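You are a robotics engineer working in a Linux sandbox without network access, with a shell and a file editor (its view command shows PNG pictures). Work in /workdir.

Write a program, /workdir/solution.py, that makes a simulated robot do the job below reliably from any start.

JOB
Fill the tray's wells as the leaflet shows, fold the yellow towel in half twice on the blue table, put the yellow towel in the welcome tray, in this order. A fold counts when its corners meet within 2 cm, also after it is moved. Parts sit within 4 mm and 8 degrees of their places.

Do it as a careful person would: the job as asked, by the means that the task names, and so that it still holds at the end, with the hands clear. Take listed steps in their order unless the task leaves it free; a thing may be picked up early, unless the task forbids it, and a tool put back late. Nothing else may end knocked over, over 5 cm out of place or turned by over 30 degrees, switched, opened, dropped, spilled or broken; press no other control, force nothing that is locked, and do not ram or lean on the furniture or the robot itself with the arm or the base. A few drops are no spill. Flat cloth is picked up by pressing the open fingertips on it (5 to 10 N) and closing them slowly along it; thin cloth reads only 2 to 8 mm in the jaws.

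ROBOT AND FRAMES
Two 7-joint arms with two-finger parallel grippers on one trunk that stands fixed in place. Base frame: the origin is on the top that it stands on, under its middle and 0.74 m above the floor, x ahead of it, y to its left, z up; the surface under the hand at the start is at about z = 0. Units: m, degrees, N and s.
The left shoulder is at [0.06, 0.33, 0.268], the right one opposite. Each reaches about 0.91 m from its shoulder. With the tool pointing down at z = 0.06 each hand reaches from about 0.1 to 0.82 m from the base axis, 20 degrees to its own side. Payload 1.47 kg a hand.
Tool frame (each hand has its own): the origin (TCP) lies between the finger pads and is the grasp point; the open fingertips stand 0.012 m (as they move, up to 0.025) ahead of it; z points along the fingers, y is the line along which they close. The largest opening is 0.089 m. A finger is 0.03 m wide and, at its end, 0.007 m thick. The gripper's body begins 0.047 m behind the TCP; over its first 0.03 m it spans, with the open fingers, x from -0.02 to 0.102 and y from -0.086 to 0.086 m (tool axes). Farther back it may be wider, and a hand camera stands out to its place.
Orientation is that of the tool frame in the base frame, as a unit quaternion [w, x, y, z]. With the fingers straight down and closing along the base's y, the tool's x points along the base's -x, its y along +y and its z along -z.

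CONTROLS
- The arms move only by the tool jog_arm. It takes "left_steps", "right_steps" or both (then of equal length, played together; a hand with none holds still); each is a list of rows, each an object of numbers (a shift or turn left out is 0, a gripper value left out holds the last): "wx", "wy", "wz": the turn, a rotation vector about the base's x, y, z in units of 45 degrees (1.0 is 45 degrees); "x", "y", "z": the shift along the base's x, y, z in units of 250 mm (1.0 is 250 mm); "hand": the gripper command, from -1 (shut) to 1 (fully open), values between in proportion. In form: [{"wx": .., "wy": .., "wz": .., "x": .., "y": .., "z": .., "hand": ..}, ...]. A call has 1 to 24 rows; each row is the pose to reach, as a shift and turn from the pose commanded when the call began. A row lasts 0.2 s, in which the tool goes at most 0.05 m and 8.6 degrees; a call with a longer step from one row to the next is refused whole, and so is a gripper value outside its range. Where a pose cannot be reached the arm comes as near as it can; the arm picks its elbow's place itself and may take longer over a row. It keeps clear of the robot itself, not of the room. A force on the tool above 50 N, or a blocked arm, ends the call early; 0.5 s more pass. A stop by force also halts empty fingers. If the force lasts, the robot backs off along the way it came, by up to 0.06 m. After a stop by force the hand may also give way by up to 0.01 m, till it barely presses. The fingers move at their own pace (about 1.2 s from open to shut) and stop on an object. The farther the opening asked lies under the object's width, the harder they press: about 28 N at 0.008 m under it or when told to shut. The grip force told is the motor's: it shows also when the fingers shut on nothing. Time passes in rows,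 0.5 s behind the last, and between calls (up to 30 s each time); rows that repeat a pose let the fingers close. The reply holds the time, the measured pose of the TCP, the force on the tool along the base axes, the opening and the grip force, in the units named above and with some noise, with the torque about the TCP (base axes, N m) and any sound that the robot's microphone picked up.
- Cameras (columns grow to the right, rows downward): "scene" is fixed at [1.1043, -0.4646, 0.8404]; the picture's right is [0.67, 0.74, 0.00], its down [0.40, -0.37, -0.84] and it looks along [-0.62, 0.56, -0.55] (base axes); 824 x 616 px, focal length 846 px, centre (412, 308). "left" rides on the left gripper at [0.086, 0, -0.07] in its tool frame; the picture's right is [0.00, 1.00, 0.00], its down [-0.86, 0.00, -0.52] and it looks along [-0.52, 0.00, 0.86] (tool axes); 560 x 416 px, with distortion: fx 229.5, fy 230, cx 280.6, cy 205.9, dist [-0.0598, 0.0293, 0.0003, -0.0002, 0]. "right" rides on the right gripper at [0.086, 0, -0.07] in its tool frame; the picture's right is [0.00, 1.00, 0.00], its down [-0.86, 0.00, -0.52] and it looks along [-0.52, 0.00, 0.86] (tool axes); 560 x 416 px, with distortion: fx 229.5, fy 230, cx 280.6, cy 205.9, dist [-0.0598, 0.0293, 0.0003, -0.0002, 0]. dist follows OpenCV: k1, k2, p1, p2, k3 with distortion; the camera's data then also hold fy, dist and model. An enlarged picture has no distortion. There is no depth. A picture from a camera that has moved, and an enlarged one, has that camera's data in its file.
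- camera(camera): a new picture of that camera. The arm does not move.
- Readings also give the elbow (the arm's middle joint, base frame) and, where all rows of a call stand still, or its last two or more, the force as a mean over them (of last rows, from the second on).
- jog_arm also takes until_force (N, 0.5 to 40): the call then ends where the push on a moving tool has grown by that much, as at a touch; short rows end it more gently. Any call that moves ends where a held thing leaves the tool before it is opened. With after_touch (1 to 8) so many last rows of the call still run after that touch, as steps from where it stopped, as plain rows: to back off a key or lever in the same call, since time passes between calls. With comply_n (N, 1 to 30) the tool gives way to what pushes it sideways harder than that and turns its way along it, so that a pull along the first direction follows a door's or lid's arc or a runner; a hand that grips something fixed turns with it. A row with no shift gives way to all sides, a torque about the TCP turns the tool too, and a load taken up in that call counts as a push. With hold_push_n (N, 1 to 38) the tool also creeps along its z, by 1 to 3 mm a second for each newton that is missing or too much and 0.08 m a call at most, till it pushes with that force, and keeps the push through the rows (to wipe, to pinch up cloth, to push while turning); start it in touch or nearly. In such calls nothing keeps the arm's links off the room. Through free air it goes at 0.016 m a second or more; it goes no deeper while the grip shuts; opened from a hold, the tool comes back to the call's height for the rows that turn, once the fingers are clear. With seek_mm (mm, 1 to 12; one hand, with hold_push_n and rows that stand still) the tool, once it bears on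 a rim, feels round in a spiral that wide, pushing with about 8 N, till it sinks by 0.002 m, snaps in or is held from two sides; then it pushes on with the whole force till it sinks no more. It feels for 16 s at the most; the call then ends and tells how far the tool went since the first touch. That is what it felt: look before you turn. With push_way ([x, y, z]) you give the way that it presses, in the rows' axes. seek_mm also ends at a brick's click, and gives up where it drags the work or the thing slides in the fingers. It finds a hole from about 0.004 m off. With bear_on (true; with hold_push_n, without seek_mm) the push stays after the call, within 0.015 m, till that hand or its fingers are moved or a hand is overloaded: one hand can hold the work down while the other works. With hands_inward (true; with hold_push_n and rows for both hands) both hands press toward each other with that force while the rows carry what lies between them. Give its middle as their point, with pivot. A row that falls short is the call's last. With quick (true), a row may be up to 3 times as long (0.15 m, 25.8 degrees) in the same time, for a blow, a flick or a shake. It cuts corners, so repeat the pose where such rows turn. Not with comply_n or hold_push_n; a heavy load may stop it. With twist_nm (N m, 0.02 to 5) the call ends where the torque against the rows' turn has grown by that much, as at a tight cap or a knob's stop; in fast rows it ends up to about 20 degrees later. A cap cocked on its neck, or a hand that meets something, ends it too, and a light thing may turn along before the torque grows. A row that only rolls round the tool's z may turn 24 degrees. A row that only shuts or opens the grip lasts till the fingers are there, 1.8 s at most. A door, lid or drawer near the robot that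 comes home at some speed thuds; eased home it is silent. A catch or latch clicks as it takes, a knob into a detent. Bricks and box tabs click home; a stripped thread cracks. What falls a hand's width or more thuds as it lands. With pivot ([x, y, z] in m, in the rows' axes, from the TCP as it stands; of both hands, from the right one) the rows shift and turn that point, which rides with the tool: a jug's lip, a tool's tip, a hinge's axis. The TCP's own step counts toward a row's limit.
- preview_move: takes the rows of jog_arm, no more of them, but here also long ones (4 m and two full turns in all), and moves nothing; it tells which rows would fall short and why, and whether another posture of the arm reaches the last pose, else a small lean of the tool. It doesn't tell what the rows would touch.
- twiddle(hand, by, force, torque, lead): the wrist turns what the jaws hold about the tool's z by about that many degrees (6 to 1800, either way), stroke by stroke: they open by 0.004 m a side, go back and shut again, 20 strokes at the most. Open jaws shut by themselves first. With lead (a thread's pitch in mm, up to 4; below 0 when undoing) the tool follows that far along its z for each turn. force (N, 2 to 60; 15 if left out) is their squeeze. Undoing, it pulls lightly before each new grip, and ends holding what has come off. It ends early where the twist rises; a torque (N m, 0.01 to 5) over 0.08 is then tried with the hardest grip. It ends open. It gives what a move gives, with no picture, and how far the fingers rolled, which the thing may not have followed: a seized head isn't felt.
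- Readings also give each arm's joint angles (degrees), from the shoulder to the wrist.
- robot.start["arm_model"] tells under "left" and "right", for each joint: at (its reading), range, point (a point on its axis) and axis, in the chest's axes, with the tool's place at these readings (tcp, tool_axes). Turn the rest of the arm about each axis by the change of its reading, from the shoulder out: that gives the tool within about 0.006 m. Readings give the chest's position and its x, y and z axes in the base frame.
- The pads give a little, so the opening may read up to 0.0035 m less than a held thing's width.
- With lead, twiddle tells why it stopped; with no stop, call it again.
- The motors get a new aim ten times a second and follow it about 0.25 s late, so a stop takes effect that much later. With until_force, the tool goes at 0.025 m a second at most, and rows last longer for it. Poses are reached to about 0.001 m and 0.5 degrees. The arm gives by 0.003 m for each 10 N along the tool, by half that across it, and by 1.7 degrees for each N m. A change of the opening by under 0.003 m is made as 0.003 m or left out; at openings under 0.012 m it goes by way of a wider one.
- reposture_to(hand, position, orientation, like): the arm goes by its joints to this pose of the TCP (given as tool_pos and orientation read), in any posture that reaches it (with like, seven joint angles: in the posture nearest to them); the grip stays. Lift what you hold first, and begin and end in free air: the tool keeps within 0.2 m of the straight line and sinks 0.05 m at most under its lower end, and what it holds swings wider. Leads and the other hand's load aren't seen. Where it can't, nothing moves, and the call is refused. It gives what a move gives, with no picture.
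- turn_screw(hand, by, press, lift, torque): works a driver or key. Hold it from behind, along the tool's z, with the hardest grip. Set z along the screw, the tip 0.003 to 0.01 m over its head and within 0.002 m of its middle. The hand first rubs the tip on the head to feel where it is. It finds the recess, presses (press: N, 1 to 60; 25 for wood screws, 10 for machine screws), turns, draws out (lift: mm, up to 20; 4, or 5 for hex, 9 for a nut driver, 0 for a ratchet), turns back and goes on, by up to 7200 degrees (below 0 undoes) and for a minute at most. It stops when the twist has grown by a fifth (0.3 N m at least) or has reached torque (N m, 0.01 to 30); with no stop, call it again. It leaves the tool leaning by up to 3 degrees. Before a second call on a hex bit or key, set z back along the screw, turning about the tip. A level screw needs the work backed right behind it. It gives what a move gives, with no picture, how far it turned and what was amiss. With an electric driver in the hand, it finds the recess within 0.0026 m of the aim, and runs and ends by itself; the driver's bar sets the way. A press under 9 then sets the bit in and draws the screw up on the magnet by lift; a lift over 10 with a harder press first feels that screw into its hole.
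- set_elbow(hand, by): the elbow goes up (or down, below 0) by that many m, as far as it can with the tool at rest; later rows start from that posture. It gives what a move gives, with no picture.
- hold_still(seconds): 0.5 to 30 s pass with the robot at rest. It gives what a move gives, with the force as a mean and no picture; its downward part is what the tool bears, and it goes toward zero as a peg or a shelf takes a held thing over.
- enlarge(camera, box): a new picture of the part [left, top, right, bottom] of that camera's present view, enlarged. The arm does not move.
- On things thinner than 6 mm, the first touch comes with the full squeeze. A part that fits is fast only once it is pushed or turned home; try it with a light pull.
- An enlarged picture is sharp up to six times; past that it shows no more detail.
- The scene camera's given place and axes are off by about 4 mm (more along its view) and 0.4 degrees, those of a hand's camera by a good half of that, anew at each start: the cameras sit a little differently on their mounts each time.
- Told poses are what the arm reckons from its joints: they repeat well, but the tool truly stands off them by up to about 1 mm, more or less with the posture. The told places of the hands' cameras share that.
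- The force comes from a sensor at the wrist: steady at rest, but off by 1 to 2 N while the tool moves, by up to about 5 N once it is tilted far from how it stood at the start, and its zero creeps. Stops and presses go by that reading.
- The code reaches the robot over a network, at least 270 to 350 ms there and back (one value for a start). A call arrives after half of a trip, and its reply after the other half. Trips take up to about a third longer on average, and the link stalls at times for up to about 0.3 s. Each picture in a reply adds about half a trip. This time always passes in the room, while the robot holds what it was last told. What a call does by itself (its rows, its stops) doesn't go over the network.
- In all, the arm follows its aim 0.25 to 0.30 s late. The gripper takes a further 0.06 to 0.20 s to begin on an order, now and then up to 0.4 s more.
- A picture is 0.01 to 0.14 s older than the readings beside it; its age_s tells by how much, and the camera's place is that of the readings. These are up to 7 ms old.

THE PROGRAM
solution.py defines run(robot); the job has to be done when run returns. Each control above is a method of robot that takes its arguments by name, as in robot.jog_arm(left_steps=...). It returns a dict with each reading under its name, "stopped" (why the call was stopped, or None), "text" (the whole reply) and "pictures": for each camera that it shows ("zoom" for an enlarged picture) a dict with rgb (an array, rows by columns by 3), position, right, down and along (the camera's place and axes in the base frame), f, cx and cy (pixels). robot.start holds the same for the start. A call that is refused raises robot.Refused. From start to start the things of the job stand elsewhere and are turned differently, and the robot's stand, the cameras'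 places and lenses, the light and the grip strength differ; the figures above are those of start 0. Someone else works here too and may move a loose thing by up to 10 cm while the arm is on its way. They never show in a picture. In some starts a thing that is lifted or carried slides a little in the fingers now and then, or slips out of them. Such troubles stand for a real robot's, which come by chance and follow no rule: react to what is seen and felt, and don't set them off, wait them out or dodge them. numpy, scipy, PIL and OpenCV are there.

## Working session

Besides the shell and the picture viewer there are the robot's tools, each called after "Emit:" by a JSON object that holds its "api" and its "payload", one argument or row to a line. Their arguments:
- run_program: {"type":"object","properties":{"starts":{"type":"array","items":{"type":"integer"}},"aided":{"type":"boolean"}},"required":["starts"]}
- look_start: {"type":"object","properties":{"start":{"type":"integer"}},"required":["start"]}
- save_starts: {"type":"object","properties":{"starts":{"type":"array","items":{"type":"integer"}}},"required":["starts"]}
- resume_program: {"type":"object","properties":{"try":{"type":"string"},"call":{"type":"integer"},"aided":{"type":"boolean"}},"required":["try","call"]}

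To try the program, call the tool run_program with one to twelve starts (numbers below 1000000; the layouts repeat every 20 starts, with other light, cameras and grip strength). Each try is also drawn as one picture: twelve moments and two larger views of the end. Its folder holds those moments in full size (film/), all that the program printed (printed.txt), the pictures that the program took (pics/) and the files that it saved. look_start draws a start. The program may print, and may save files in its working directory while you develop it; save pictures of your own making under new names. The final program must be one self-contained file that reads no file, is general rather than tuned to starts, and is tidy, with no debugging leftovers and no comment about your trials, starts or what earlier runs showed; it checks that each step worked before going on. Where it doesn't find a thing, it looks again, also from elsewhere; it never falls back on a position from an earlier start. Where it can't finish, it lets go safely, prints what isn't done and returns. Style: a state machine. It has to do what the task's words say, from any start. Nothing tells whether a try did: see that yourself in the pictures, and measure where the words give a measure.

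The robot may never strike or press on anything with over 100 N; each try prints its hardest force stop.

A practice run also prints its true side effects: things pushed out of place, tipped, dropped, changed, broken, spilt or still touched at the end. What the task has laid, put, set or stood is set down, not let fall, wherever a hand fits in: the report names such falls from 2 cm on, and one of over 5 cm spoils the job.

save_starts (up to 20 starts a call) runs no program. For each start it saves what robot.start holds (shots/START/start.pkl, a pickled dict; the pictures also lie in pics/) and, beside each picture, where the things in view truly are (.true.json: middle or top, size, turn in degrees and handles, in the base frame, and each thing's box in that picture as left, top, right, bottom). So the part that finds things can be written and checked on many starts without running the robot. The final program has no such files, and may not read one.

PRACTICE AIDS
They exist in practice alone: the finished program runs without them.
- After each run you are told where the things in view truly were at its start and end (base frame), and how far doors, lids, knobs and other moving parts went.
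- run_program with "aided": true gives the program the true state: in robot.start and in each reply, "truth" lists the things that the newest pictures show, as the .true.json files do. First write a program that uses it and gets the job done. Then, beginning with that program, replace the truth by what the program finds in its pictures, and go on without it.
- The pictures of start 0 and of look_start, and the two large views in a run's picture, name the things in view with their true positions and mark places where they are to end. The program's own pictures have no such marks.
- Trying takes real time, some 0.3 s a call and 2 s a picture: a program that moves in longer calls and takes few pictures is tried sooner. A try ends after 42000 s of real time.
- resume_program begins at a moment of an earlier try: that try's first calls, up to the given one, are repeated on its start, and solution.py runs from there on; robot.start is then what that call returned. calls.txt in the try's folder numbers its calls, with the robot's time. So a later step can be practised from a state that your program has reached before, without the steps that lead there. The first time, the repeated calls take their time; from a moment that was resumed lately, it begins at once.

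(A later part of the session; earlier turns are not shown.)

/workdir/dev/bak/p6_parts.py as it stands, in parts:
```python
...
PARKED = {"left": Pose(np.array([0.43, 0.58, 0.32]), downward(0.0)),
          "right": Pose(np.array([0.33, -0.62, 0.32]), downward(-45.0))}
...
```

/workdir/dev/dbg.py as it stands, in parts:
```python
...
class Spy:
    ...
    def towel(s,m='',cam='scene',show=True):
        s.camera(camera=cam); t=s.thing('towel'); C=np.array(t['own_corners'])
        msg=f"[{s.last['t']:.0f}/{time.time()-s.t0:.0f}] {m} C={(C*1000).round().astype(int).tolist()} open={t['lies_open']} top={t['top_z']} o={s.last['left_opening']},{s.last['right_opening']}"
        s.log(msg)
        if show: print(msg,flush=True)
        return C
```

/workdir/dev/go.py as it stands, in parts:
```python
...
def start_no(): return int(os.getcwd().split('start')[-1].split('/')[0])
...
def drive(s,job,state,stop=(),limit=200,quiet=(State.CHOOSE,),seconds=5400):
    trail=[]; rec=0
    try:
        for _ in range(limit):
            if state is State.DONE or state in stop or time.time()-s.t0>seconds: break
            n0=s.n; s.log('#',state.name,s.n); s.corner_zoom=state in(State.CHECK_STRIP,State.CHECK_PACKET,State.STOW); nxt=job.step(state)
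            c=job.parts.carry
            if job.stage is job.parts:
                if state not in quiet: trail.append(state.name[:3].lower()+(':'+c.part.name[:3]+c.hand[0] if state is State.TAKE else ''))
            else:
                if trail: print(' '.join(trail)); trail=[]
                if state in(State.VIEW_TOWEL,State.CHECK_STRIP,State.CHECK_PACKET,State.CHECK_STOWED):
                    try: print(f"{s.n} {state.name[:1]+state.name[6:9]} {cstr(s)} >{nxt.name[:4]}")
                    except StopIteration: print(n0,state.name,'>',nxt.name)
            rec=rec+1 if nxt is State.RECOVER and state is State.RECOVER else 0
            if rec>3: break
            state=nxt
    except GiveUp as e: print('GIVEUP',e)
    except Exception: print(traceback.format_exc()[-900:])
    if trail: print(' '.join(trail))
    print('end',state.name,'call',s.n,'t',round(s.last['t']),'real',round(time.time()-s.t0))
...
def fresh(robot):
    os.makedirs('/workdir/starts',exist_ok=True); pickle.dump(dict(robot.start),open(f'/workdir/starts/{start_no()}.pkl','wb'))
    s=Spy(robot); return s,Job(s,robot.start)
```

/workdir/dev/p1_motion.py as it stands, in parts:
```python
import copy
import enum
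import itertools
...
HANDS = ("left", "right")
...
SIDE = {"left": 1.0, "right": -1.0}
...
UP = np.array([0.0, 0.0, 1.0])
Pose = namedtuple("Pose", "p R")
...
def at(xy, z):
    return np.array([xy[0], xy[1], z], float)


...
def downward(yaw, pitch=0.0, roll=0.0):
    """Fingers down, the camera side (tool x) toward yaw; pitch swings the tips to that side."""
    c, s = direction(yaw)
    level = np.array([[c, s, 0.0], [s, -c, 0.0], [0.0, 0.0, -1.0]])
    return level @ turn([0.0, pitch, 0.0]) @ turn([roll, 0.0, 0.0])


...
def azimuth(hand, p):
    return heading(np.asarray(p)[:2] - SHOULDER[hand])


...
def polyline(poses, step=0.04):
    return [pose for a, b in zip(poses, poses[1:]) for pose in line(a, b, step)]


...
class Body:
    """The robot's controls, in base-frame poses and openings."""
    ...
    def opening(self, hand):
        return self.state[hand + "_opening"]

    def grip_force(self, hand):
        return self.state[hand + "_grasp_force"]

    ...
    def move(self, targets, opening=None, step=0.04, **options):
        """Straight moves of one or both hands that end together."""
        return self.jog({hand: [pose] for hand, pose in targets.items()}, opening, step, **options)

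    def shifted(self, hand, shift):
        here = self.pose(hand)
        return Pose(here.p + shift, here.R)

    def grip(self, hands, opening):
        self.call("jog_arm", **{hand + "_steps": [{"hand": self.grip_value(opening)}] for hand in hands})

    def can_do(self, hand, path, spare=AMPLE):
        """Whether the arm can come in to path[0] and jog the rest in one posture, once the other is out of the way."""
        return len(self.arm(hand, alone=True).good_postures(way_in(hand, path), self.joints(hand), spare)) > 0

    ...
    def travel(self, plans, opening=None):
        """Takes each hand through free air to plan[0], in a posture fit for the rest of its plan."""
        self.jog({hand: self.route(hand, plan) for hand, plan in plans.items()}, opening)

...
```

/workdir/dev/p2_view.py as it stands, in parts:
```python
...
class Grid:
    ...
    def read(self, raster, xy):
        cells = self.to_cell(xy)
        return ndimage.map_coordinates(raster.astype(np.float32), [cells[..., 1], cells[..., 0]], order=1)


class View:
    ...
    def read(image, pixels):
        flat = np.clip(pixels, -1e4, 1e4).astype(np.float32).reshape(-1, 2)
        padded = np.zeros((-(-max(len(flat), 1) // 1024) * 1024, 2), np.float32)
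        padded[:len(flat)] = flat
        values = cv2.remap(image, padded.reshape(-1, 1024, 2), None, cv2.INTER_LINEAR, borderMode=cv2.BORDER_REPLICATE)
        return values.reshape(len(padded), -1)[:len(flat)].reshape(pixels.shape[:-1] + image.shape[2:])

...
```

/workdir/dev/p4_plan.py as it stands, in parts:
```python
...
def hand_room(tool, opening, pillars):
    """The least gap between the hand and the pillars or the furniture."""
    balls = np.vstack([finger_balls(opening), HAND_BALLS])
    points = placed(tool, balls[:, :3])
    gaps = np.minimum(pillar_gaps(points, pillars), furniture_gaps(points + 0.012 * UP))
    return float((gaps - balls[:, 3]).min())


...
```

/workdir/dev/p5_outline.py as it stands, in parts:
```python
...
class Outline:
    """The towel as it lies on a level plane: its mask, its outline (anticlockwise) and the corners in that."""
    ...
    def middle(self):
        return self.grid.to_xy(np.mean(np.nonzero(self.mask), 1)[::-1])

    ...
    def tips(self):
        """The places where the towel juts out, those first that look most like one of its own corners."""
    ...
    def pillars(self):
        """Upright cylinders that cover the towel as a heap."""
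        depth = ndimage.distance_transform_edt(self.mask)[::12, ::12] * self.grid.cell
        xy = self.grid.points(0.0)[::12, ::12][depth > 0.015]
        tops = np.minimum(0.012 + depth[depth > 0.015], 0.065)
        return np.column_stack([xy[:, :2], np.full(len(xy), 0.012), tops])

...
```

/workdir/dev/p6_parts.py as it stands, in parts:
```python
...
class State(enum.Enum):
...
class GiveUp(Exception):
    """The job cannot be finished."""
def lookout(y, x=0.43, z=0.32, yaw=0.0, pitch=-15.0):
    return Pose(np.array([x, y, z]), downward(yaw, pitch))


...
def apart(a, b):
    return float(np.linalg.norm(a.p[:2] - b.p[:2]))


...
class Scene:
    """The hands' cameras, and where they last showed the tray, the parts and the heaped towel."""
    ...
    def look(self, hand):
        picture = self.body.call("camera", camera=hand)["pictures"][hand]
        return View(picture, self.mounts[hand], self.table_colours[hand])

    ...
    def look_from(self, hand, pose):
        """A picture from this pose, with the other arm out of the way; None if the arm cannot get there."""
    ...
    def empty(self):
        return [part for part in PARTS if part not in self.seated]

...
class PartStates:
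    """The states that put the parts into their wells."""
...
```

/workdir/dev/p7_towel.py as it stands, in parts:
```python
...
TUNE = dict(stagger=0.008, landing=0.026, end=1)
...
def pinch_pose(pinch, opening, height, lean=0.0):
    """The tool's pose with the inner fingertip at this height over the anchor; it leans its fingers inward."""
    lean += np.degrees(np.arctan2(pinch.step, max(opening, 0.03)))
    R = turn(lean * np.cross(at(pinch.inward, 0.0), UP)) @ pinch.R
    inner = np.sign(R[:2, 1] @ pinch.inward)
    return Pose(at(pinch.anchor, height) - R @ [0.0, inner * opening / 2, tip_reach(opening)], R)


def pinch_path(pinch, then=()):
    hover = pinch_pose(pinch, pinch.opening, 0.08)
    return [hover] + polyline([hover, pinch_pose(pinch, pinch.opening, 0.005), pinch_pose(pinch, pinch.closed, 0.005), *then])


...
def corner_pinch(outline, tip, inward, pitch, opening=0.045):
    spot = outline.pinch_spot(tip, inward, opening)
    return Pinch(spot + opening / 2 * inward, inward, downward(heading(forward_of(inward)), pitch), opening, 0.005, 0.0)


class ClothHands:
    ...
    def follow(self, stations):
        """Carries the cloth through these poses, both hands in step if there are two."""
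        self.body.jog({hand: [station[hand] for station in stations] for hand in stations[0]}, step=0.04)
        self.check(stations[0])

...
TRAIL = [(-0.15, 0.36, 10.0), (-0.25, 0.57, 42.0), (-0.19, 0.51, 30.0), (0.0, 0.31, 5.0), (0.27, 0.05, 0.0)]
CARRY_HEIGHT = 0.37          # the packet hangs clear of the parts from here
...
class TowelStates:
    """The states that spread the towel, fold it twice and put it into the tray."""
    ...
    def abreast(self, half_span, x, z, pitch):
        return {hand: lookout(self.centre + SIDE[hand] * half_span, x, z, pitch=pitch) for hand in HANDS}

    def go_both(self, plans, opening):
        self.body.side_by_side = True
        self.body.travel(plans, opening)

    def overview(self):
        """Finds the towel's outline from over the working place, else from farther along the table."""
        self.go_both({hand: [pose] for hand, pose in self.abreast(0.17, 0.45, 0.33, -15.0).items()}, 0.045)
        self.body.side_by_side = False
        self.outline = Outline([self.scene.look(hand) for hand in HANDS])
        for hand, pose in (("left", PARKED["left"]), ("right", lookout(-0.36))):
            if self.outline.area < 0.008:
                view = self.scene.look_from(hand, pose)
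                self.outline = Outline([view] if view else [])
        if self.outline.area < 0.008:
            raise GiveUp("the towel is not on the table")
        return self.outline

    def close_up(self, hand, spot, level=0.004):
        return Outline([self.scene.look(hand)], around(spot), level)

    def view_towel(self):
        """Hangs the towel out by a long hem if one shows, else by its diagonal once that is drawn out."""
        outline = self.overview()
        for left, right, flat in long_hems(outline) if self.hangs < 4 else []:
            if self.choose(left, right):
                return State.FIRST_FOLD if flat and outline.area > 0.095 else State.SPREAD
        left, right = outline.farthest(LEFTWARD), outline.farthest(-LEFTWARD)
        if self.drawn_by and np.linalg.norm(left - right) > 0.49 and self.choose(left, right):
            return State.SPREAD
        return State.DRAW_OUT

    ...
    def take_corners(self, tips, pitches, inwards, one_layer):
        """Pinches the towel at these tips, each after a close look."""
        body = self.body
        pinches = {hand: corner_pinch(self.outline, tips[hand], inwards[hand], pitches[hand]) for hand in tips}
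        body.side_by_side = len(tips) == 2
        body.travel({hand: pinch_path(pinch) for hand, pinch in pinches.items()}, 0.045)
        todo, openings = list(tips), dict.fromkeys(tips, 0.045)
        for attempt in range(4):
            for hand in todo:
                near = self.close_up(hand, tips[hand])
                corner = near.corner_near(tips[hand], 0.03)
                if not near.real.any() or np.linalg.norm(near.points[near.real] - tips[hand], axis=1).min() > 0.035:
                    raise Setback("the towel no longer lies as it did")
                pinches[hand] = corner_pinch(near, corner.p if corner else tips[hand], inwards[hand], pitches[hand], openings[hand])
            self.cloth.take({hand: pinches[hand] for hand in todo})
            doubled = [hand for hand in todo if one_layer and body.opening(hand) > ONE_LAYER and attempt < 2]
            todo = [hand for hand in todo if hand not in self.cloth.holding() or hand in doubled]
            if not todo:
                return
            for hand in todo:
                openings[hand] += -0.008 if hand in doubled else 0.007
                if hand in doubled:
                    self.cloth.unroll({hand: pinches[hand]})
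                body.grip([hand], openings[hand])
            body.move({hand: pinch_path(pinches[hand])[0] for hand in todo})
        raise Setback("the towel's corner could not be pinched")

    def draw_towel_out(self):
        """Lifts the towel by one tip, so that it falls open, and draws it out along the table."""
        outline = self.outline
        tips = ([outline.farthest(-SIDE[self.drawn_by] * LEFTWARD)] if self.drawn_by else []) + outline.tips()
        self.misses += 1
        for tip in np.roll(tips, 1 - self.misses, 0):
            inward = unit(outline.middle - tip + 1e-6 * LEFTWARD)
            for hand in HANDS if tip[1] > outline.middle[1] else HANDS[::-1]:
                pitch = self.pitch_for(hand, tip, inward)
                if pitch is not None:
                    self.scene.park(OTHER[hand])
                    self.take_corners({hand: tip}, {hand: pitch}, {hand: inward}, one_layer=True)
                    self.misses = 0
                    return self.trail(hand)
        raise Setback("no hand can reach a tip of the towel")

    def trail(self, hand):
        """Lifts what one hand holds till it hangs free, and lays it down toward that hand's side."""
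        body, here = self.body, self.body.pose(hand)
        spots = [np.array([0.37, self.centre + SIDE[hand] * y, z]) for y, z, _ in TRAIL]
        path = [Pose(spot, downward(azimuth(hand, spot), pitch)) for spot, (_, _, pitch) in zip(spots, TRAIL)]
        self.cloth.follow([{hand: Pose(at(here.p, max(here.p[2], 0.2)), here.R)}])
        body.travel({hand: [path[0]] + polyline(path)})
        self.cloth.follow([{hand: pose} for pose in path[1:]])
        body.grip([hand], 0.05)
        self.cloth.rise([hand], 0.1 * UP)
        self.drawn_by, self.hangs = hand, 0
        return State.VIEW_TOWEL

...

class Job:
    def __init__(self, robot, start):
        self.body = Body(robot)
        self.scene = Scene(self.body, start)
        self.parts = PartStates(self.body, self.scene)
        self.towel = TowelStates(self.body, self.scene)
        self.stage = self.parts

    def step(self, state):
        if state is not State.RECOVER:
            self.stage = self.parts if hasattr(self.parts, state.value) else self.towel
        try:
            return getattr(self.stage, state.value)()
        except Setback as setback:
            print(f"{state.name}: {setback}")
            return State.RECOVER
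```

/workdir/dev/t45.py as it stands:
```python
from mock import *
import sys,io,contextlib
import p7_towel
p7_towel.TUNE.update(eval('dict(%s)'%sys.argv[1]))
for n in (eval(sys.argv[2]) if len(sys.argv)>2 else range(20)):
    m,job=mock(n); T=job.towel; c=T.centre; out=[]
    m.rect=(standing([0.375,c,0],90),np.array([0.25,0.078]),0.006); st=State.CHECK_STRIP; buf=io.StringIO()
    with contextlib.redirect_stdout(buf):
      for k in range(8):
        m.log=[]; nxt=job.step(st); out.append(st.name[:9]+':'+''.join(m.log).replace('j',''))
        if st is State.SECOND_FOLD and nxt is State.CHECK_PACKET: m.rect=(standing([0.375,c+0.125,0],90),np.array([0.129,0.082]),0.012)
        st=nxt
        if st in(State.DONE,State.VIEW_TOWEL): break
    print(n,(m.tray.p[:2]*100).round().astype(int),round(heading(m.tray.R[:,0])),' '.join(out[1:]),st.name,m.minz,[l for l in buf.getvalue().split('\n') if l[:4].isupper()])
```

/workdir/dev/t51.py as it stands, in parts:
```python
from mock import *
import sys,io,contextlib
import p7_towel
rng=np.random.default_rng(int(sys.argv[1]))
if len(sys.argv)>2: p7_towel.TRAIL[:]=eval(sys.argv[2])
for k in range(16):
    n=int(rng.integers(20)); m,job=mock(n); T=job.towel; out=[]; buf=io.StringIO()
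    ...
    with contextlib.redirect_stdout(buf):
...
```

```bash
cd /workdir/dev; python3 - <<'E'
s=open('p7_towel.py').read()
s=s.replace('''        self.body.side_by_side = True
        pitches = {hand: self.pitch_for(hand, tips[hand], -SIDE[hand] * along) for hand in HANDS}
        self.body.side_by_side = False
        self.choice = tips, pitches
        return None not in pitches.values()

    def pitch_for(self, hand, tip, inward):
        for pitch in (0.0, -15.0, 15.0):
            pinch = corner_pinch(self.outline, tip, inward, pitch)
            path = pinch_path(pinch, [pinch_pose(pinch, 0.005, 0.1)])
            if hand_room(path[-1], 0.045, self.scene.pillars(None, False)) > 0.0 and self.body.can_do(hand, path):
                return pitch
        return None
''','''        pitches = {hand: self.pitch_for(hand, tips[hand], -SIDE[hand] * along, alone=False) for hand in HANDS}
        self.choice = tips, pitches
        return None not in pitches.values()

    def trail_path(self, hand):
        spots = [np.array([0.37, self.centre + SIDE[hand] * y, z]) for y, z, _ in TRAIL]
        stations = [Pose(spot, downward(azimuth(hand, spot), pitch)) for spot, (_, _, pitch) in zip(spots, TRAIL)]
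        return stations[:1] + polyline(stations)

    def corner_path(self, hand, pinch, alone):
        """The way down to a pinch and up again; for one hand alone, on through drawing the towel out."""
        path = pinch_path(pinch, [pinch_pose(pinch, pinch.closed, 0.18 if alone else 0.1)])
        trail = self.trail_path(hand)
        return path + arc(hand, path[-1], trail[0]) + trail if alone else path

    def pitch_for(self, hand, tip, inward, alone):
        self.body.side_by_side = not alone
        for pitch in (0.0, -15.0, 15.0):
            pinch = corner_pinch(self.outline, tip, inward, pitch)
            room = hand_room(pinch_pose(pinch, pinch.opening, 0.005), pinch.opening, self.scene.pillars(None, False))
            if room > 0.0 and self.body.can_do(hand, self.corner_path(hand, pinch, alone)):
                return pitch
        return None
''')
s=s.replace('''        body.side_by_side = len(tips) == 2
        body.travel({hand: pinch_path(pinch) for hand, pinch in pinches.items()}, 0.045)
''','''        body.travel({hand: self.corner_path(hand, pinch, alone=len(tips) == 1) for hand, pinch in pinches.items()}, 0.045)
''')
s=s.replace("pitch = self.pitch_for(hand, tip, inward)\n                if pitch","pitch = self.pitch_for(hand, tip, inward, alone=True)\n                if pitch")
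s=s.replace('''        body, here = self.body, self.body.pose(hand)
        spots = [np.array([0.37, self.centre + SIDE[hand] * y, z]) for y, z, _ in TRAIL]
        path = [Pose(spot, downward(azimuth(hand, spot), pitch)) for spot, (_, _, pitch) in zip(spots, TRAIL)]
        self.cloth.follow([{hand: Pose(at(here.p, max(here.p[2], 0.2)), here.R)}])
        body.travel({hand: [path[0]] + polyline(path)})
''','''        body, here, path = self.body, self.body.pose(hand), self.trail_path(hand)
        self.cloth.follow([{hand: Pose(at(here.p, max(here.p[2], 0.2)), here.R)}])
        body.travel({hand: path})
''')
s=s.replace('''        self.body.side_by_side = False
        self.outline = Outline([self.scene.look(hand) for hand in HANDS])
        for hand, pose in (("left", PARKED["left"]), ("right", lookout(-0.36))):
            if self.outline.area < 0.008:
''','''        self.outline = Outline([self.scene.look(hand) for hand in HANDS])
        for hand, pose in (("left", PARKED["left"]), ("right", lookout(-0.36))):
            if self.outline.area < 0.008:
                self.body.side_by_side = False
''')
open('p7_towel.py','w').write(s)
E
(python3 t51.py 0 > /tmp/a1.txt 2>&1 &  python3 t51.py 1 > /tmp/a2.txt 2>&1; wait); cut -c1-220 /tmp/a1.txt /tmp/a2.txt | awk '{print $(NF-3),$(NF-2),$(NF-1),$NF}' | sort | uniq -c
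```

```text
      2 'jRjjjjjjjjjj', 'j'] VIEW_TOWEL [0.26]
     30 'jjjjjjjjjjj', 'j'] VIEW_TOWEL []
```

```bash
cd /workdir/dev; python3 - <<'E'
s=open('p7_towel.py').read()
a=s.index("    def overview(self):"); b=s.index("    def close_up(")
s=s[:a]+'''    def overview(self):
        """Finds the towel's outline from over the working place and, if it is not there, from farther along the table."""
        self.go_both({hand: [pose] for hand, pose in self.abreast(0.17, 0.45, 0.33, -15.0).items()}, 0.045)
        views = [self.scene.look(hand) for hand in HANDS]
        self.outline = Outline(views)
        for hand, pose in (("left", PARKED["left"]), ("right", lookout(-0.36))):
            if self.outline.area < 0.008 or SIDE[hand] * self.outline.middle[1] > 0.38:
                self.body.side_by_side = False
                views += filter(None, [self.scene.look_from(hand, pose)])
                self.outline = Outline(views)
        if self.outline.area < 0.008:
            raise GiveUp("the towel is not on the table")
        return self.outline

'''+s[b:]
s=s.replace('''        outline = self.overview()
        for left, right, flat''','''        outline, self.packet = self.overview(), None
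        for left, right, flat''')
s=s.replace('''        self.cloth.follow([{hand: Pose(at(here.p, max(here.p[2], 0.2)), here.R)}])
''','''        clear = CARRY_HEIGHT if apart(here, self.scene.tray) < 0.24 else 0.2
        self.cloth.follow([{hand: Pose(at(here.p, max(here.p[2], clear)), here.R)}])
''')
a=s.index("class Job:")
s=s[:a]+'''MOST_VISITS = {State.VIEW_TOWEL: 30, State.RECOVER: 30}


class Job:
    """Runs the states till the job is done or cannot be."""

    def __init__(self, robot, start):
        self.body = Body(robot)
        self.scene = Scene(self.body, start)
        self.parts = PartStates(self.body, self.scene)
        self.towel = TowelStates(self.body, self.scene)
        self.stage = self.parts
        self.visits = Counter()

    def step(self, state):
        self.visits[state] += 1
        if self.visits[state] > MOST_VISITS.get(state, 90):
            raise GiveUp(f"the step {state.name} was tried too often")
        if state is not State.RECOVER:
            self.stage = self.parts if hasattr(self.parts, state.value) else self.towel
        try:
            return getattr(self.stage, state.value)()
        except Setback as setback:
            print(f"{state.name}: {setback}")
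            if state is State.RECOVER:
                self.let_go()
            return State.RECOVER

    def let_go(self):
        """Lowers what the hands hold till it rests on the table, opens them and lifts them clear."""
        body = self.body
        held = {hand: body.pose(hand) for hand in HANDS if body.grip_force(hand) > 5.0}
        with contextlib.suppress(Setback):
            if held:
                body.move({hand: Pose(np.array([min(pose.p[0], 0.4), pose.p[1], 0.04]), pose.R) for hand, pose in held.items()},
                          until_force=3)
        for hand in HANDS:
            with contextlib.suppress(Setback):
                body.grip([hand], body.opening(hand) + 0.02)
                body.move({hand: body.shifted(hand, max(0.0, 0.16 - body.pose(hand).p[2]) * UP)})

    def not_done(self):
        return ([f"the {part.name} is not in its well" for part in self.scene.empty()]
                + ["the towel is not folded twice"] * (self.towel.packet is None) + ["the towel is not in the tray"])

    def run(self):
        state = State.SURVEY
        try:
            while state is not State.DONE:
                state = self.step(state)
        except GiveUp as reason:
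            self.let_go()
            print(f"Stopped, since {reason}. Not done: {'; '.join(self.not_done())}.")
        else:
            print("The wells are filled, and the towel lies folded in the tray.")


def run(robot):
    Job(robot, robot.start).run()
'''
open('p7_towel.py','w').write(s)
s=open('p1_motion.py').read()
s=s.replace("import copy\n","import contextlib\n")
open('p1_motion.py','w').write(s)
E
grep -n "copy\." p*.py; grep -n "def mounts_for" -A8 t27.py; grep -n "def tray_of" -A5 t31.py
cat > x22.py <<'E'
from go import *
def run(robot):
    p7_towel.TUNE['end']=1 if start_no()%2==0 else -1
    s,job=fresh(robot); drive(s,job,State.SURVEY,seconds=7200)
E
cat ../solution.py; python3 t45.py "end=1" "(0,10)"
```

```text
p3b_fit.py:148:    dimmed = copy.copy(view)
3:def mounts_for(s,_c={}):
4-    if s not in _c:
5-        st=pickle.load(open(f'/workdir/starts/{s}.pkl','rb')); v=View(st['pictures']['left'])
6-        _c[s]=np.r_[find_mount(v,Pose(np.array(st['left_tool_pos']),orientation_of(st['left_orientation'])),st['left_opening'])[0],0,0,0]
7-    return _c[s]
8-def held_pics(runs=('011','030')):
9-    out=[]
10-    for r in runs:
11-        for d in sorted(glob.glob(f'/workdir/runs/{r}_*')):
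8:def tray_of(n):
9-    for f in sorted(glob.glob(f'/workdir/shots/{n}/pics/*.true.json'))+sorted(glob.glob(f'/workdir/shots/{n}/*.true.json')):
10-        for t in (lambda j:j if isinstance(j,list) else next(v for v in j.values() if isinstance(v,list)))(json.load(open(f))):
11-            if 'oak' in t['name']: return standing(at(t['centre'],0),t['yaw'])
12-if __name__=='__main__':
13-  for n in range(20):
import sys
sys.path.insert(0,'/workdir/dev')
from x25 import runTraceback (most recent call last):
  File "/workdir/dev/t45.py", line 6, in <module>
    m,job=mock(n); T=job.towel; c=T.centre; out=[]
          ~~~~^^^
  File "/workdir/dev/mock.py", line 43, in mock
    m=Mock(n); job=Job(m,m.start); job.body.state=m.state; job.scene.tray=m.tray; job.scene.seated=list(PARTS); job.stage=job.towel
                   ~~~^^^^^^^^^^^
  File "/workdir/dev/p7_towel.py", line 512, in __init__
    self.scene = Scene(self.body, start)
                 ~~~~~^^^^^^^^^^^^^^^^^^
  File "/workdir/dev/p6_parts.py", line 66, in __init__
    shift, support = find_mount(view, tool, start[hand + "_opening"])
                     ~~~~~~~~~~^^^^^^^^^^^^^^^^^^^^^^^^^^^^^^^^^^^^^^
  File "/workdir/dev/p3b_fit.py", line 148, in find_mount
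    dimmed = copy.copy(view)
             ^^^^
NameError: name 'copy' is not defined. Did you forget to import 'copy'?
```

```bash
cd /workdir/dev; sed -i 's/^import contextlib$/import contextlib\nimport copy/' p1_motion.py; python3 t45.py "end=1" "(0,10)"; python3 -m pyflakes p7_towel.py 2>&1 | grep -v "may be undefined\|import \*" | head
cat > ../solution.py <<'E'
import sys
sys.path.insert(0,'/workdir/dev')
from x22 import run
E
python3 - <<'E'
import re
s=open('/workdir/dev/go.py').read()
s=s.replace("(State.CHECK_STRIP,State.CHECK_PACKET,State.STOW); nxt","(State.CHECK_STRIP,State.CHECK_PACKET,State.STOW,State.CHECK_STOWED); nxt")
open('/workdir/dev/go.py','w').write(s)
E
```

```text
0 [23 63] -168 SECOND_FO: CHECK_PAC: STOW:R CHECK_STO: DONE [0.26] []
10 [31 49] -172 SECOND_FO: CHECK_PAC: STOW:RR CHECK_STO: DONE [0.24, 0.25] []
python3.13: No module named pyflakes
```

Emit:
{"api": "run_program", "payload": {
  "starts": [20,21,23,26,28,29],
  "aided": true
}}

```text
start 20: the program ran to its end; ended at 1027 s after 545 calls; force stops 0; side effects: none; picture: runs/044_start20/film.png
truly, at the start (base frame, m): oak welcome tray middle [0.231, 0.631, 0.017], turned -168.0 degrees; blue tooth tumbler middle [0.416, -0.024, 0.043], turned -115.0 degrees; little shampoo bottle middle [0.173, -0.052, 0.039], turned -3.0 degrees; little gel bottle middle [0.103, 0.211, 0.043], turned -34.0 degrees; little lotion bottle middle [0.395, 0.061, 0.046], turned -12.0 degrees; wrapped rose soap middle [0.079, -0.085, 0.031], turned 41.0 degrees; yellow towel middle [0.315, 0.212, 0.023], its own corners [[0.236, 0.146, 0.009], [0.335, 0.295, 0.003], [0.315, 0.238, 0.07], [0.381, 0.068, 0.003]], 25% lying open; blue table top [0.17, 0.3, 0.0],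 turned 90.0 degrees; welcome tray top [0.194, 0.623, 0.006], turned -168.0 degrees
truly, at the end (base frame, m): oak welcome tray middle [0.231, 0.631, 0.017], turned -168.0 degrees; blue tooth tumbler middle [0.357, 0.539, 0.049], turned 28.0 degrees; little shampoo bottle middle [0.343, 0.606, 0.045], turned 177.0 degrees; little gel bottle middle [0.333, 0.658, 0.049], turned 122.0 degrees; little lotion bottle middle [0.322, 0.708, 0.052], turned 129.0 degrees; wrapped rose soap middle [0.31, 0.76, 0.037], turned -168.0 degrees; yellow towel middle [0.243, -0.011, 0.007], its own corners [[0.426, -0.161, 0.003], [0.206, 0.273, 0.007], [0.355, 0.132, 0.003], [0.175, -0.245, 0.003]], 63% lying open; blue table top [0.17, 0.3, 0.0], turned 90.0 degrees; welcome tray top [0.194, 0.623, 0.006], turned -168.0 degrees
sur tak:tuml sea tak:shal sea tak:gell sea tak:lotl sea tak:soal sea che
118 VOWE o0.25 >DRAW
136 VOWE o0.45 >DRAW
154 VOWE o0.54 >SPRE
169 VOWE o0.56 >DRAW
187 VOWE o0.42 >SPRE
202 VOWE o0.72 >FIRS
strip: 0.510 by 0.164, fill 0.92
233 CSTR strip 456,-244,3 446,254,3 445,260,10 457,-236,11 >SECO
packet: 0.256 by 0.173, fill 0.90
254 CPAC SPREAD 11 0,0,3 -1,6,9 0,-1,14 -2,-5,27 >STOW
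STOW: the left arm has no safe way there
268 VOWE SPREAD 11 0,0,3 -1,6,9 0,-1,14 -2,-5,27 >DRAW
287 VOWE strip 472,216,16 435,-176,3 447,-127,7 472,218,3 >SPRE
302 VOWE strip 312,211,11 201,-228,3 223,-205,19 301,255,3 >SPRE
318 VOWE strip 260,200,13 229,-233,3 201,-198,33 228,237,3 >SPRE
334 VOWE o0.35 >SPRE
349 VOWE o0.52 >DRAW
369 VOWE o0.52 >SPRE
384 VOWE o0.67 >DRAW
403 VOWE o0.50 >SPRE
418 VOWE o0.63 >DRAW
436 VOWE o0.43 >SPRE
451 VOWE o0.74 >FIRS
strip: 0.502 by 0.164, fill 0.94
481 CSTR strip 458,237,7 431,-260,5 431,-248,10 443,204,8 >SECO
packet: 0.257 by 0.167, fill 0.93
502 CPAC SPREAD 26 0,0,7 -16,-20,8 1,0,19 -2,-5,31 >STOW
STOW: the left arm has no safe way there
514 VOWE SPREAD 26 0,0,7 -16,-20,8 1,0,19 -2,-5,31 >DRAW
533 VOWE o0.56 >SPRE
end VIEW_TOWEL call 545 t 1027 real 7322

start 21: the program ran to its end; ended at 997 s after 525 calls; force stops 0; side effects: none; picture: runs/044_start21/film.png
truly, at the start (base frame, m): oak welcome tray middle [0.244, 0.678, 0.017], turned 78.0 degrees; little shampoo bottle middle [0.265, 0.028, 0.039], turned 55.0 degrees; little gel bottle middle [0.367, -0.09, 0.043], turned -114.0 degrees; little lotion bottle middle [0.479, 0.158, 0.046], turned -24.0 degrees; wrapped rose soap middle [0.322, 0.038, 0.031], turned 79.0 degrees; yellow towel middle [0.284, 0.239, 0.022], its own corners [[0.196, 0.189, 0.009], [0.313, 0.321, 0.003], [0.296, 0.258, 0.064], [0.343, 0.087, 0.003]], 25% lying open; blue table top [0.17, 0.3, 0.0], turned 90.0 degrees; welcome tray top [0.251, 0.715, 0.006], turned 78.0 degrees
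truly, at the end (base frame, m): oak welcome tray middle [0.244, 0.679, 0.017], turned 78.0 degrees; blue tooth tumbler middle [0.109, 0.6, 0.049], turned 33.0 degrees; little shampoo bottle middle [0.174, 0.587, 0.045], turned -167.0 degrees; little gel bottle middle [0.226, 0.576, 0.049], turned -67.0 degrees; little lotion bottle middle [0.276, 0.565, 0.052], turned -11.0 degrees; wrapped rose soap middle [0.33, 0.555, 0.037], turned 78.0 degrees; yellow towel middle [0.25, 0.708, 0.021], its own corners [[0.336, 0.604, 0.017], [0.347, 0.613, 0.023], [0.316, 0.607, 0.024], [0.325, 0.612, 0.009]], 24% lying open; blue table top [0.17, 0.3, 0.0], turned 90.0 degrees; welcome tray top [0.251, 0.716, 0.006], turned 78.0 degrees; welcome tray leaflet middle [-0.064, 0.686, 0.133], turned 90.0 degrees
sur tak:tuml sea tak:shal sea tak:gell sea tak:lotl sea tak:soal sea che
115 VOWE o0.25 >DRAW
133 VOWE o0.43 >SPRE
148 VOWE o0.64 >DRAW
166 VOWE o0.36 >SPRE
181 VOWE o0.53 >DRAW
199 VOWE o0.45 >SPRE
214 VOWE o0.47 >SPRE
232 VOWE o0.49 >DRAW
250 VOWE o0.43 >SPRE
265 VOWE o0.47 >SPRE
281 VOWE o0.69 >FIRS
strip: 0.507 by 0.158, fill 0.94
311 CSTR strip 454,-248,3 455,251,3 452,254,9 454,-237,10 >SECO
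packet: 0.254 by 0.169, fill 0.92
334 CPAC SPREAD 13 0,0,3 -2,3,9 2,-1,12 -1,-10,31 >STOW
STOW: the left arm has no safe way there
349 VOWE SPREAD 13 0,0,3 -2,3,9 2,-1,12 -1,-10,31 >DRAW
368 VOWE strip 476,226,3 409,-100,3 393,-98,3 458,193,3 >DRAW
386 VOWE o0.46 >SPRE
401 VOWE o0.51 >DRAW
420 VOWE o0.51 >SPRE
435 VOWE o0.62 >SPRE
451 VOWE o0.71 >FIRS
strip: 0.506 by 0.161, fill 0.93
481 CSTR strip 442,255,11 441,-237,9 445,-247,3 444,251,4 >SECO
packet: 0.265 by 0.156, fill 0.93
506 CPAC SPREAD 25 0,0,4 -3,4,12 -3,11,19 2,-13,21 >STOW
end CHECK_STOWED call 525 t 996 real 7207

start 23: the program ran to its end; ended at 1175 s after 651 calls; force stops 0; side effects: none; picture: runs/044_start23/film.png
truly, at the start (base frame, m): oak welcome tray middle [0.277, 0.709, 0.017], turned 125.0 degrees; blue tooth tumbler middle [0.201, 0.076, 0.043], turned -2.0 degrees; little shampoo bottle middle [0.461, 0.032, 0.039], turned 49.0 degrees; little gel bottle middle [0.186, -0.256, 0.043], turned 174.0 degrees; little lotion bottle middle [0.176, -0.148, 0.046], turned -123.0 degrees; wrapped rose soap middle [0.432, -0.106, 0.031], turned 125.0 degrees; yellow towel middle [0.329, 0.279, 0.022], its own corners [[0.257, 0.205, 0.01], [0.336, 0.366, 0.003], [0.34, 0.299, 0.065], [0.426, 0.148, 0.003]], 25% lying open; blue table top [0.17, 0.3, 0.0], turned 90.0 degrees; welcome tray top [0.255, 0.74, 0.006], turned 125.0 degrees
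truly, at the end (base frame, m): oak welcome tray middle [0.277, 0.708, 0.017], turned 125.0 degrees; blue tooth tumbler middle [0.242, 0.557, 0.049], turned 107.0 degrees; little shampoo bottle middle [0.297, 0.595, 0.045], turned 117.0 degrees; little gel bottle middle [0.34, 0.626, 0.049], turned 66.0 degrees; little lotion bottle middle [0.383, 0.655, 0.052], turned -9.0 degrees; wrapped rose soap middle [0.427, 0.686, 0.037], turned 125.0 degrees; yellow towel middle [0.384, -0.004, 0.006], its own corners [[0.446, -0.245, 0.009], [0.432, 0.218, 0.008], [0.455, 0.24, 0.003], [0.445, -0.259, 0.004]], 50% lying open; blue table top [0.17, 0.3, 0.0], turned 90.0 degrees; welcome tray top [0.255, 0.739, 0.006], turned 125.0 degrees
TAKE: the left arm has no safe way there
SEAT: stopped in row 4 (left hand): the held thing left the tool
sur tak:tuml sea tak:shal sea sea tak:gell rec tak:gell set tak:gell sea rec sea tak:gell set tak:gell sea tak:lotl sea tak:soal sea che
190 VOWE o0.25 >DRAW
208 VOWE o0.50 >SPRE
223 VOWE o0.64 >DRAW
241 VOWE o0.46 >SPRE
256 VOWE o0.43 >SPRE
274 VOWE o0.53 >SPRE
289 VOWE o0.79 >FIRS
strip: 0.513 by 0.160, fill 0.93
319 CSTR strip 452,-238,10 456,257,11 454,249,3 451,-249,4 >SECO
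packet: 0.255 by 0.162, fill 0.94
344 CPAC SPREAD 8 0,0,3 2,8,9 4,1,14 0,1,24 >STOW
STOW: the left arm has no safe way there
359 VOWE SPREAD 8 0,0,3 2,8,9 4,1,14 0,1,24 >DRAW
377 VOWE strip 478,-95,3 423,-17,8 459,-43,3 478,-99,9 >DRAW
DRAW_OUT: stopped in row 6 (left hand): the held thing left the tool
393 VOWE o0.24 >DRAW
411 VOWE strip 482,-159,3 381,313,3 427,300,7 480,-116,4 >SPRE
426 VOWE o0.58 >SPRE
SPREAD: the left arm has no safe way there
432 VOWE o0.58 >SPRE
SPREAD: the left arm has no safe way there
438 VOWE o0.58 >SPRE
SPREAD: the left arm has no safe way there
444 VOWE o0.58 >DRAW
462 VOWE o0.47 >SPRE
477 VOWE o0.54 >SPRE
493 VOWE o0.79 >FIRS
strip: 0.510 by 0.160, fill 0.94
523 CSTR strip 456,-252,3 462,246,3 462,251,9 461,-243,11 >SECO
packet: 0.257 by 0.172, fill 0.90
546 CPAC SPREAD 7 0,0,3 0,4,8 5,2,13 -1,-1,27 >STOW
STOW: the left arm has no safe way there
561 VOWE SPREAD 7 0,0,3 0,4,8 5,2,13 -1,-1,27 >DRAW
579 VOWE strip 370,-69,24 447,17,6 424,20,9 378,-72,17 >DRAW
DRAW_OUT: stopped in row 6 (left hand): the held thing left the tool
595 VOWE o0.25 >DRAW
613 VOWE strip 370,-182,3 319,143,3 331,199,3 385,-199,3 >SPRE
628 VOWE o0.63 >FIRS
end CHECK_STRIP call 651 t 1175 real 7799

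start 26: the program ran to its end; ended at 540 s after 291 calls; force stops 0; side effects: none; picture: runs/044_start26/film.png
truly, at the start (base frame, m): oak welcome tray middle [0.242, 0.632, 0.017], turned 163.0 degrees; blue tooth tumbler middle [0.408, -0.069, 0.043], turned 44.0 degrees; little shampoo bottle middle [0.212, 0.071, 0.039], turned -161.0 degrees; little gel bottle middle [0.145, -0.098, 0.043], turned 16.0 degrees; little lotion bottle middle [0.351, 0.041, 0.046], turned 17.0 degrees; wrapped rose soap middle [0.185, -0.17, 0.031], turned 57.0 degrees; yellow towel middle [0.278, 0.205, 0.021], its own corners [[0.192, 0.151, 0.009], [0.3, 0.291, 0.003], [0.306, 0.214, 0.054], [0.347, 0.059, 0.003]], 26% lying open; blue table top [0.17, 0.3, 0.0], turned 90.0 degrees; welcome tray top [0.206, 0.644, 0.006], turned 163.0 degrees
truly, at the end (base frame, m): oak welcome tray middle [0.242, 0.632, 0.017], turned 163.0 degrees; blue tooth tumbler middle [0.308, 0.49, 0.049], turned 165.0 degrees; little shampoo bottle middle [0.327, 0.554, 0.045], turned -23.0 degrees; little gel bottle middle [0.343, 0.606, 0.049], turned 173.0 degrees; little lotion bottle middle [0.358, 0.655, 0.052], turned 130.0 degrees; wrapped rose soap middle [0.375, 0.706, 0.037], turned 163.0 degrees; yellow towel middle [0.201, 0.652, 0.02], its own corners [[0.116, 0.573, 0.02], [0.114, 0.563, 0.013], [0.117, 0.558, 0.009], [0.113, 0.571, 0.031]], 25% lying open; blue table top [0.17, 0.3, 0.0], turned 90.0 degrees; welcome tray top [0.206, 0.644, 0.006], turned 163.0 degrees; welcome tray leaflet middle [-0.064, 0.67, 0.133], turned 90.0 degrees
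sur tak:tuml sea tak:shal sea tak:gell sea tak:lotl sea tak:soal sea che
117 VOWE o0.26 >DRAW
135 VOWE o0.40 >DRAW
153 VOWE o0.40 >SPRE
168 VOWE o0.55 >DRAW
186 VOWE o0.48 >SPRE
201 VOWE o0.75 >SPRE
217 VOWE o0.71 >FIRS
strip: 0.513 by 0.163, fill 0.93
247 CSTR strip 459,-232,12 455,261,8 459,253,4 456,-245,3 >SECO
packet: 0.256 by 0.166, fill 0.95
270 CPAC SPREAD 11 0,0,3 -4,7,7 -2,0,14 -4,-4,26 >STOW
packet: 0.250 by 0.179, fill 0.86
291 CSTO SPREAD 15 0,0,9 -3,5,13 -1,15,20 -4,13,31 >DONE
end DONE call 291 t 540 real 3931

start 28: the program ran to its end; ended at 525 s after 264 calls; force stops 0; side effects: none; picture: runs/044_start28/film.png
truly, at the start (base frame, m): oak welcome tray middle [0.257, 0.594, 0.017], turned 16.0 degrees; blue tooth tumbler middle [0.359, -0.006, 0.043], turned -116.0 degrees; little shampoo bottle middle [0.235, -0.139, 0.039], turned -123.0 degrees; little gel bottle middle [0.471, 0.074, 0.043], turned -102.0 degrees; little lotion bottle middle [0.066, 0.123, 0.046], turned 23.0 degrees; wrapped rose soap middle [0.377, -0.098, 0.031], turned -101.0 degrees; yellow towel middle [0.29, 0.237, 0.023], its own corners [[0.208, 0.178, 0.009], [0.306, 0.322, 0.003], [0.298, 0.262, 0.066], [0.364, 0.093, 0.003]], 26% lying open; blue table top [0.17, 0.3, 0.0], turned 90.0 degrees; welcome tray top [0.294, 0.604, 0.006], turned 16.0 degrees
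truly, at the end (base frame, m): oak welcome tray middle [0.257, 0.594, 0.017], turned 16.0 degrees; blue tooth tumbler middle [0.126, 0.677, 0.049], turned -142.0 degrees; little shampoo bottle middle [0.145, 0.614, 0.045], turned -123.0 degrees; little gel bottle middle [0.158, 0.563, 0.049], turned -138.0 degrees; little lotion bottle middle [0.173, 0.513, 0.052], turned 38.0 degrees; wrapped rose soap middle [0.187, 0.46, 0.037], turned -164.0 degrees; yellow towel middle [0.304, 0.613, 0.021], its own corners [[0.326, 0.728, 0.018], [0.337, 0.694, 0.009], [0.338, 0.688, 0.01], [0.321, 0.731, 0.028]], 24% lying open; blue table top [0.17, 0.3, 0.0], turned 90.0 degrees; welcome tray top [0.294, 0.605, 0.006], turned 16.0 degrees; welcome tray leaflet middle [-0.046, 0.688, 0.133], turned 90.0 degrees
sur tak:tuml sea tak:shal sea tak:gell sea tak:lotl sea tak:soal sea che
121 VOWE o0.26 >DRAW
139 VOWE o0.41 >DRAW
158 VOWE o0.50 >SPRE
173 VOWE o0.64 >SPRE
190 VOWE o0.77 >FIRS
strip: 0.508 by 0.161, fill 0.92
220 CSTR strip 454,-230,9 434,263,9 438,257,4 453,-241,4 >SECO
packet: 0.258 by 0.171, fill 0.91
243 CPAC SPREAD 7 0,0,3 -3,6,8 -2,3,14 -5,4,24 >STOW
packet: 0.247 by 0.161, fill 0.87
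264 CSTO SPREAD 46 0,0,9 1,-6,10 -11,34,18 -16,37,28 >DONE
end DONE call 264 t 524 real 3606

start 29: the program ran to its end; ended at 538 s after 292 calls; force stops 0; side effects: none; picture: runs/044_start29/film.png
truly, at the start (base frame, m): oak welcome tray middle [0.269, 0.603, 0.017], turned 64.0 degrees; blue tooth tumbler middle [0.433, -0.142, 0.043], turned -74.0 degrees; little shampoo bottle middle [0.258, -0.081, 0.039], turned -115.0 degrees; little gel bottle middle [0.422, -0.034, 0.043], turned 27.0 degrees; little lotion bottle middle [0.129, -0.217, 0.046], turned 49.0 degrees; wrapped rose soap middle [0.22, -0.148, 0.031], turned -147.0 degrees; yellow towel middle [0.325, 0.119, 0.022], its own corners [[0.245, 0.055, 0.008], [0.335, 0.207, 0.003], [0.346, 0.136, 0.061], [0.407, -0.02, 0.003]], 26% lying open; blue table top [0.17, 0.2, 0.0], turned 90.0 degrees; welcome tray top [0.286, 0.637, 0.006], turned 64.0 degrees
truly, at the end (base frame, m): oak welcome tray middle [0.269, 0.603, 0.017], turned 63.0 degrees; blue tooth tumbler middle [0.118, 0.562, 0.049], turned -48.0 degrees; little shampoo bottle middle [0.178, 0.532, 0.045], turned -63.0 degrees; little gel bottle middle [0.225, 0.508, 0.049], turned 39.0 degrees; little lotion bottle middle [0.272, 0.486, 0.052], turned -2.0 degrees; wrapped rose soap middle [0.32, 0.461, 0.037], turned -117.0 degrees; yellow towel middle [0.288, 0.638, 0.023], its own corners [[0.216, 0.749, 0.019], [0.223, 0.735, 0.014], [0.234, 0.747, 0.009], [0.222, 0.749, 0.03]], 23% lying open; blue table top [0.17, 0.2, 0.0], turned 90.0 degrees; welcome tray top [0.286, 0.637, 0.006], turned 63.0 degrees; welcome tray leaflet middle [-0.061, 0.631, 0.133], turned 91.0 degrees
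sur tak:tuml sea tak:shal sea tak:gell sea tak:lotl set tak:lotl sea tak:soal sea che
143 VOWE o0.26 >DRAW
161 VOWE o0.40 >DRAW
187 VOWE o0.44 >SPRE
202 VOWE o0.49 >SPRE
220 VOWE o0.70 >FIRS
strip: 0.512 by 0.165, fill 0.92
250 CSTR strip 464,-232,9 453,262,9 458,256,3 464,-244,3 >SECO
packet: 0.258 by 0.165, fill 0.93
273 CPAC SPREAD 16 0,0,3 -5,7,9 6,-3,14 5,-6,25 >STOW
packet: 0.233 by 0.162, fill 0.93
292 CSTO SPREAD 18 0,0,9 -11,-12,14 -18,2,19 -12,2,30 >DONE
end DONE call 292 t 537 real 3676
```

```bash
cd /workdir/runs; for s in 20 21 23; do echo == $s; awk '/^# STOW/{c++} c==1' 044_start$s/log.txt | head -14 | cut -c1-330; done
```

```text
== 20
# STOW 254
255 t=473/3176 jog_arm {'left_steps': 4}  |l [0.4957, 0.2618, 0.2589] o=0.0403 F=[0.0, 0.7, -0.1] e=0.10
256 t=475/3182 reposture_to {'hand': 'left'}  |l [0.5034, 0.2489, 0.3229] o=0.0403 F=[0.1, 0.8, 0.2] e=0.18
257 t=477/3191 reposture_to {'hand': 'left'}  |l [0.5434, 0.2176, 0.3859] o=0.0403 F=[-0.1, 0.7, -0.2] e=0.14
258 t=479/3198 reposture_to {'hand': 'left'}  |l [0.4802, 0.1982, 0.2589] o=0.0403 F=[-0.2, 0.6, 0.1] e=0.07
259 t=479/3206 preview_move {'left_steps': 24}  left hand would fall short: row 18, 19, 20, 21, 22, 23, 24 (row 18: the arm would meet the robot's body; short by 0.029 m and 0.0 degrees; another pos
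260 t=482/3214 reposture_to {'hand': 'left'}  |l [0.48, 0.1989, 0.26] o=0.0403 F=[-0.1, 0.6, 0.0] e=0.07
261 t=482/3224 preview_move {'left_steps': 24}  left hand would fall short: row 18, 19, 20, 21, 22, 23, 24 (row 18: the arm would meet the robot's body; short by 0.029 m and 0.0 degrees; another pos
262 t=485/3232 reposture_to {'hand': 'left'}  |l [0.4799, 0.1984, 0.26] o=0.0403 F=[-0.1, 0.6, 0.0] e=0.05
263 t=485/3239 preview_move {'left_steps': 24}  left hand would fall short: row 18, 19, 20, 21, 22, 23, 24 (row 18: the arm would meet the robot's body; short by 0.031 m and 0.0 degrees; another pos
# RECOVER 263
264 t=486/3244 hold_still {'seconds': 0.5} 
265 t=489/3251 jog_arm {'left_steps': 1, 'right_steps': 1}  |l [0.4799, 0.1986, 0.2603] o=0.0505 F=[-0.1, 0.6, 0.0] e=0.05 |r [0.3298, -0.6201, 0.32] o=0.0498 F=[-0.1, -0.4, -0.3] e=0.02
# VIEW_TOWEL 265
== 21
# STOW 334
335 t=640/4568 jog_arm {'left_steps': 4}  |l [0.4933, 0.2545, 0.2597] o=0.04 F=[-0.1, 0.1, -0.1] e=0.10
336 t=642/4571 reposture_to {'hand': 'left'}  |l [0.4538, 0.2329, 0.2596] o=0.04 F=[-0.1, -0.2, -0.2] e=0.10
337 t=644/4575 reposture_to {'hand': 'left'}  |l [0.4589, 0.1438, 0.2594] o=0.04 F=[-0.1, -0.1, -0.1] e=0.10
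338 t=644/4579 preview_move {'left_steps': 24}  left hand would fall short: row 17, 18, 19, 20, 21, 22, 23, 24 (row 17: joint 7 at its end (1 is at the shoulder); short by 0.022 m and 142.0 degrees;
339 t=647/4582 reposture_to {'hand': 'left'}  |l [0.4584, 0.1441, 0.2598] o=0.04 F=[-0.4, -0.1, -0.3] e=0.17
340 t=647/4585 preview_move {'left_steps': 24}  left hand would fall short: row 17, 18, 19, 20, 21, 22, 23, 24 (row 17: joint 7 at its end (1 is at the shoulder); short by 0.022 m and 142.0 degrees;
341 t=650/4589 reposture_to {'hand': 'left'}  |l [0.4586, 0.144, 0.2595] o=0.04 F=[-0.2, 0.1, -0.2] e=0.08
342 t=650/4593 preview_move {'left_steps': 24}  left hand would fall short: row 17, 18, 19, 20, 21, 22, 23, 24 (row 17: joint 7 at its end (1 is at the shoulder); short by 0.022 m and 142.0 degrees;
343 t=651/4596 reposture_to {'hand': 'left'}  |l [0.4582, 0.144, 0.2598] o=0.04 F=[-0.2, -0.3, 0.0] e=0.08
344 t=651/4599 preview_move {'left_steps': 24}  left hand would fall short: row 17, 18, 19, 20, 21, 22, 23, 24 (row 17: joint 7 at its end (1 is at the shoulder); short by 0.022 m and 142.0 degrees;
# RECOVER 344
345 t=653/4601 hold_still {'seconds': 0.5} 
346 t=655/4604 jog_arm {'left_steps': 1, 'right_steps': 1}  |l [0.4584, 0.1442, 0.26] o=0.0499 F=[-0.1, -0.2, 0.0] e=0.08 |r [0.3303, -0.6201, 0.3193] o=0.0499 F=[0.1, -0.2, -0.1] e=0.02
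== 23
# STOW 344
345 t=623/4019 jog_arm {'left_steps': 4}  |l [0.4961, 0.267, 0.2601] o=0.0403 F=[-0.1, -0.6, -0.6] e=0.11
346 t=626/4028 reposture_to {'hand': 'left'}  |l [0.4544, 0.241, 0.2592] o=0.0403 F=[0.2, 0.1, -0.3] e=0.11
347 t=628/4034 reposture_to {'hand': 'left'}  |l [0.4585, 0.144, 0.2598] o=0.0403 F=[0.1, -0.1, -0.3] e=0.10
348 t=628/4039 preview_move {'left_steps': 24}  left hand would fall short: row 16, 17, 18, 19, 20, 21, 22, 23, 24 (row 16: joint 7 at its end (1 is at the shoulder); short by 0.023 m and 128.0 degr
349 t=630/4044 reposture_to {'hand': 'left'}  |l [0.4585, 0.1441, 0.2602] o=0.0403 F=[0.2, -0.2, -0.1] e=0.17
350 t=630/4051 preview_move {'left_steps': 24}  left hand would fall short: row 16, 17, 18, 19, 20, 21, 22, 23, 24 (row 16: joint 7 at its end (1 is at the shoulder); short by 0.023 m and 128.0 degr
351 t=632/4057 reposture_to {'hand': 'left'}  |l [0.4588, 0.1443, 0.2596] o=0.0403 F=[0.4, -0.3, 0.0] e=0.08
352 t=632/4065 preview_move {'left_steps': 24}  left hand would fall short: row 16, 17, 18, 19, 20, 21, 22, 23, 24 (row 16: joint 7 at its end (1 is at the shoulder); short by 0.023 m and 128.0 degr
353 t=634/4070 reposture_to {'hand': 'left'}  |l [0.4589, 0.1441, 0.2602] o=0.0403 F=[0.2, -0.1, 0.0] e=0.08
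354 t=634/4076 preview_move {'left_steps': 24}  left hand would fall short: row 16, 17, 18, 19, 20, 21, 22, 23, 24 (row 16: joint 7 at its end (1 is at the shoulder); short by 0.023 m and 128.0 degr
# RECOVER 354
355 t=636/4079 hold_still {'seconds': 0.5} 
356 t=638/4083 jog_arm {'left_steps': 1, 'right_steps': 1}  |l [0.4588, 0.1444, 0.2601] o=0.0503 F=[0.2, -0.1, 0.0] e=0.08 |r [0.3305, -0.6196, 0.3187] o=0.0496 F=[-0.4, -0.6, 0.0] e=0.02
```

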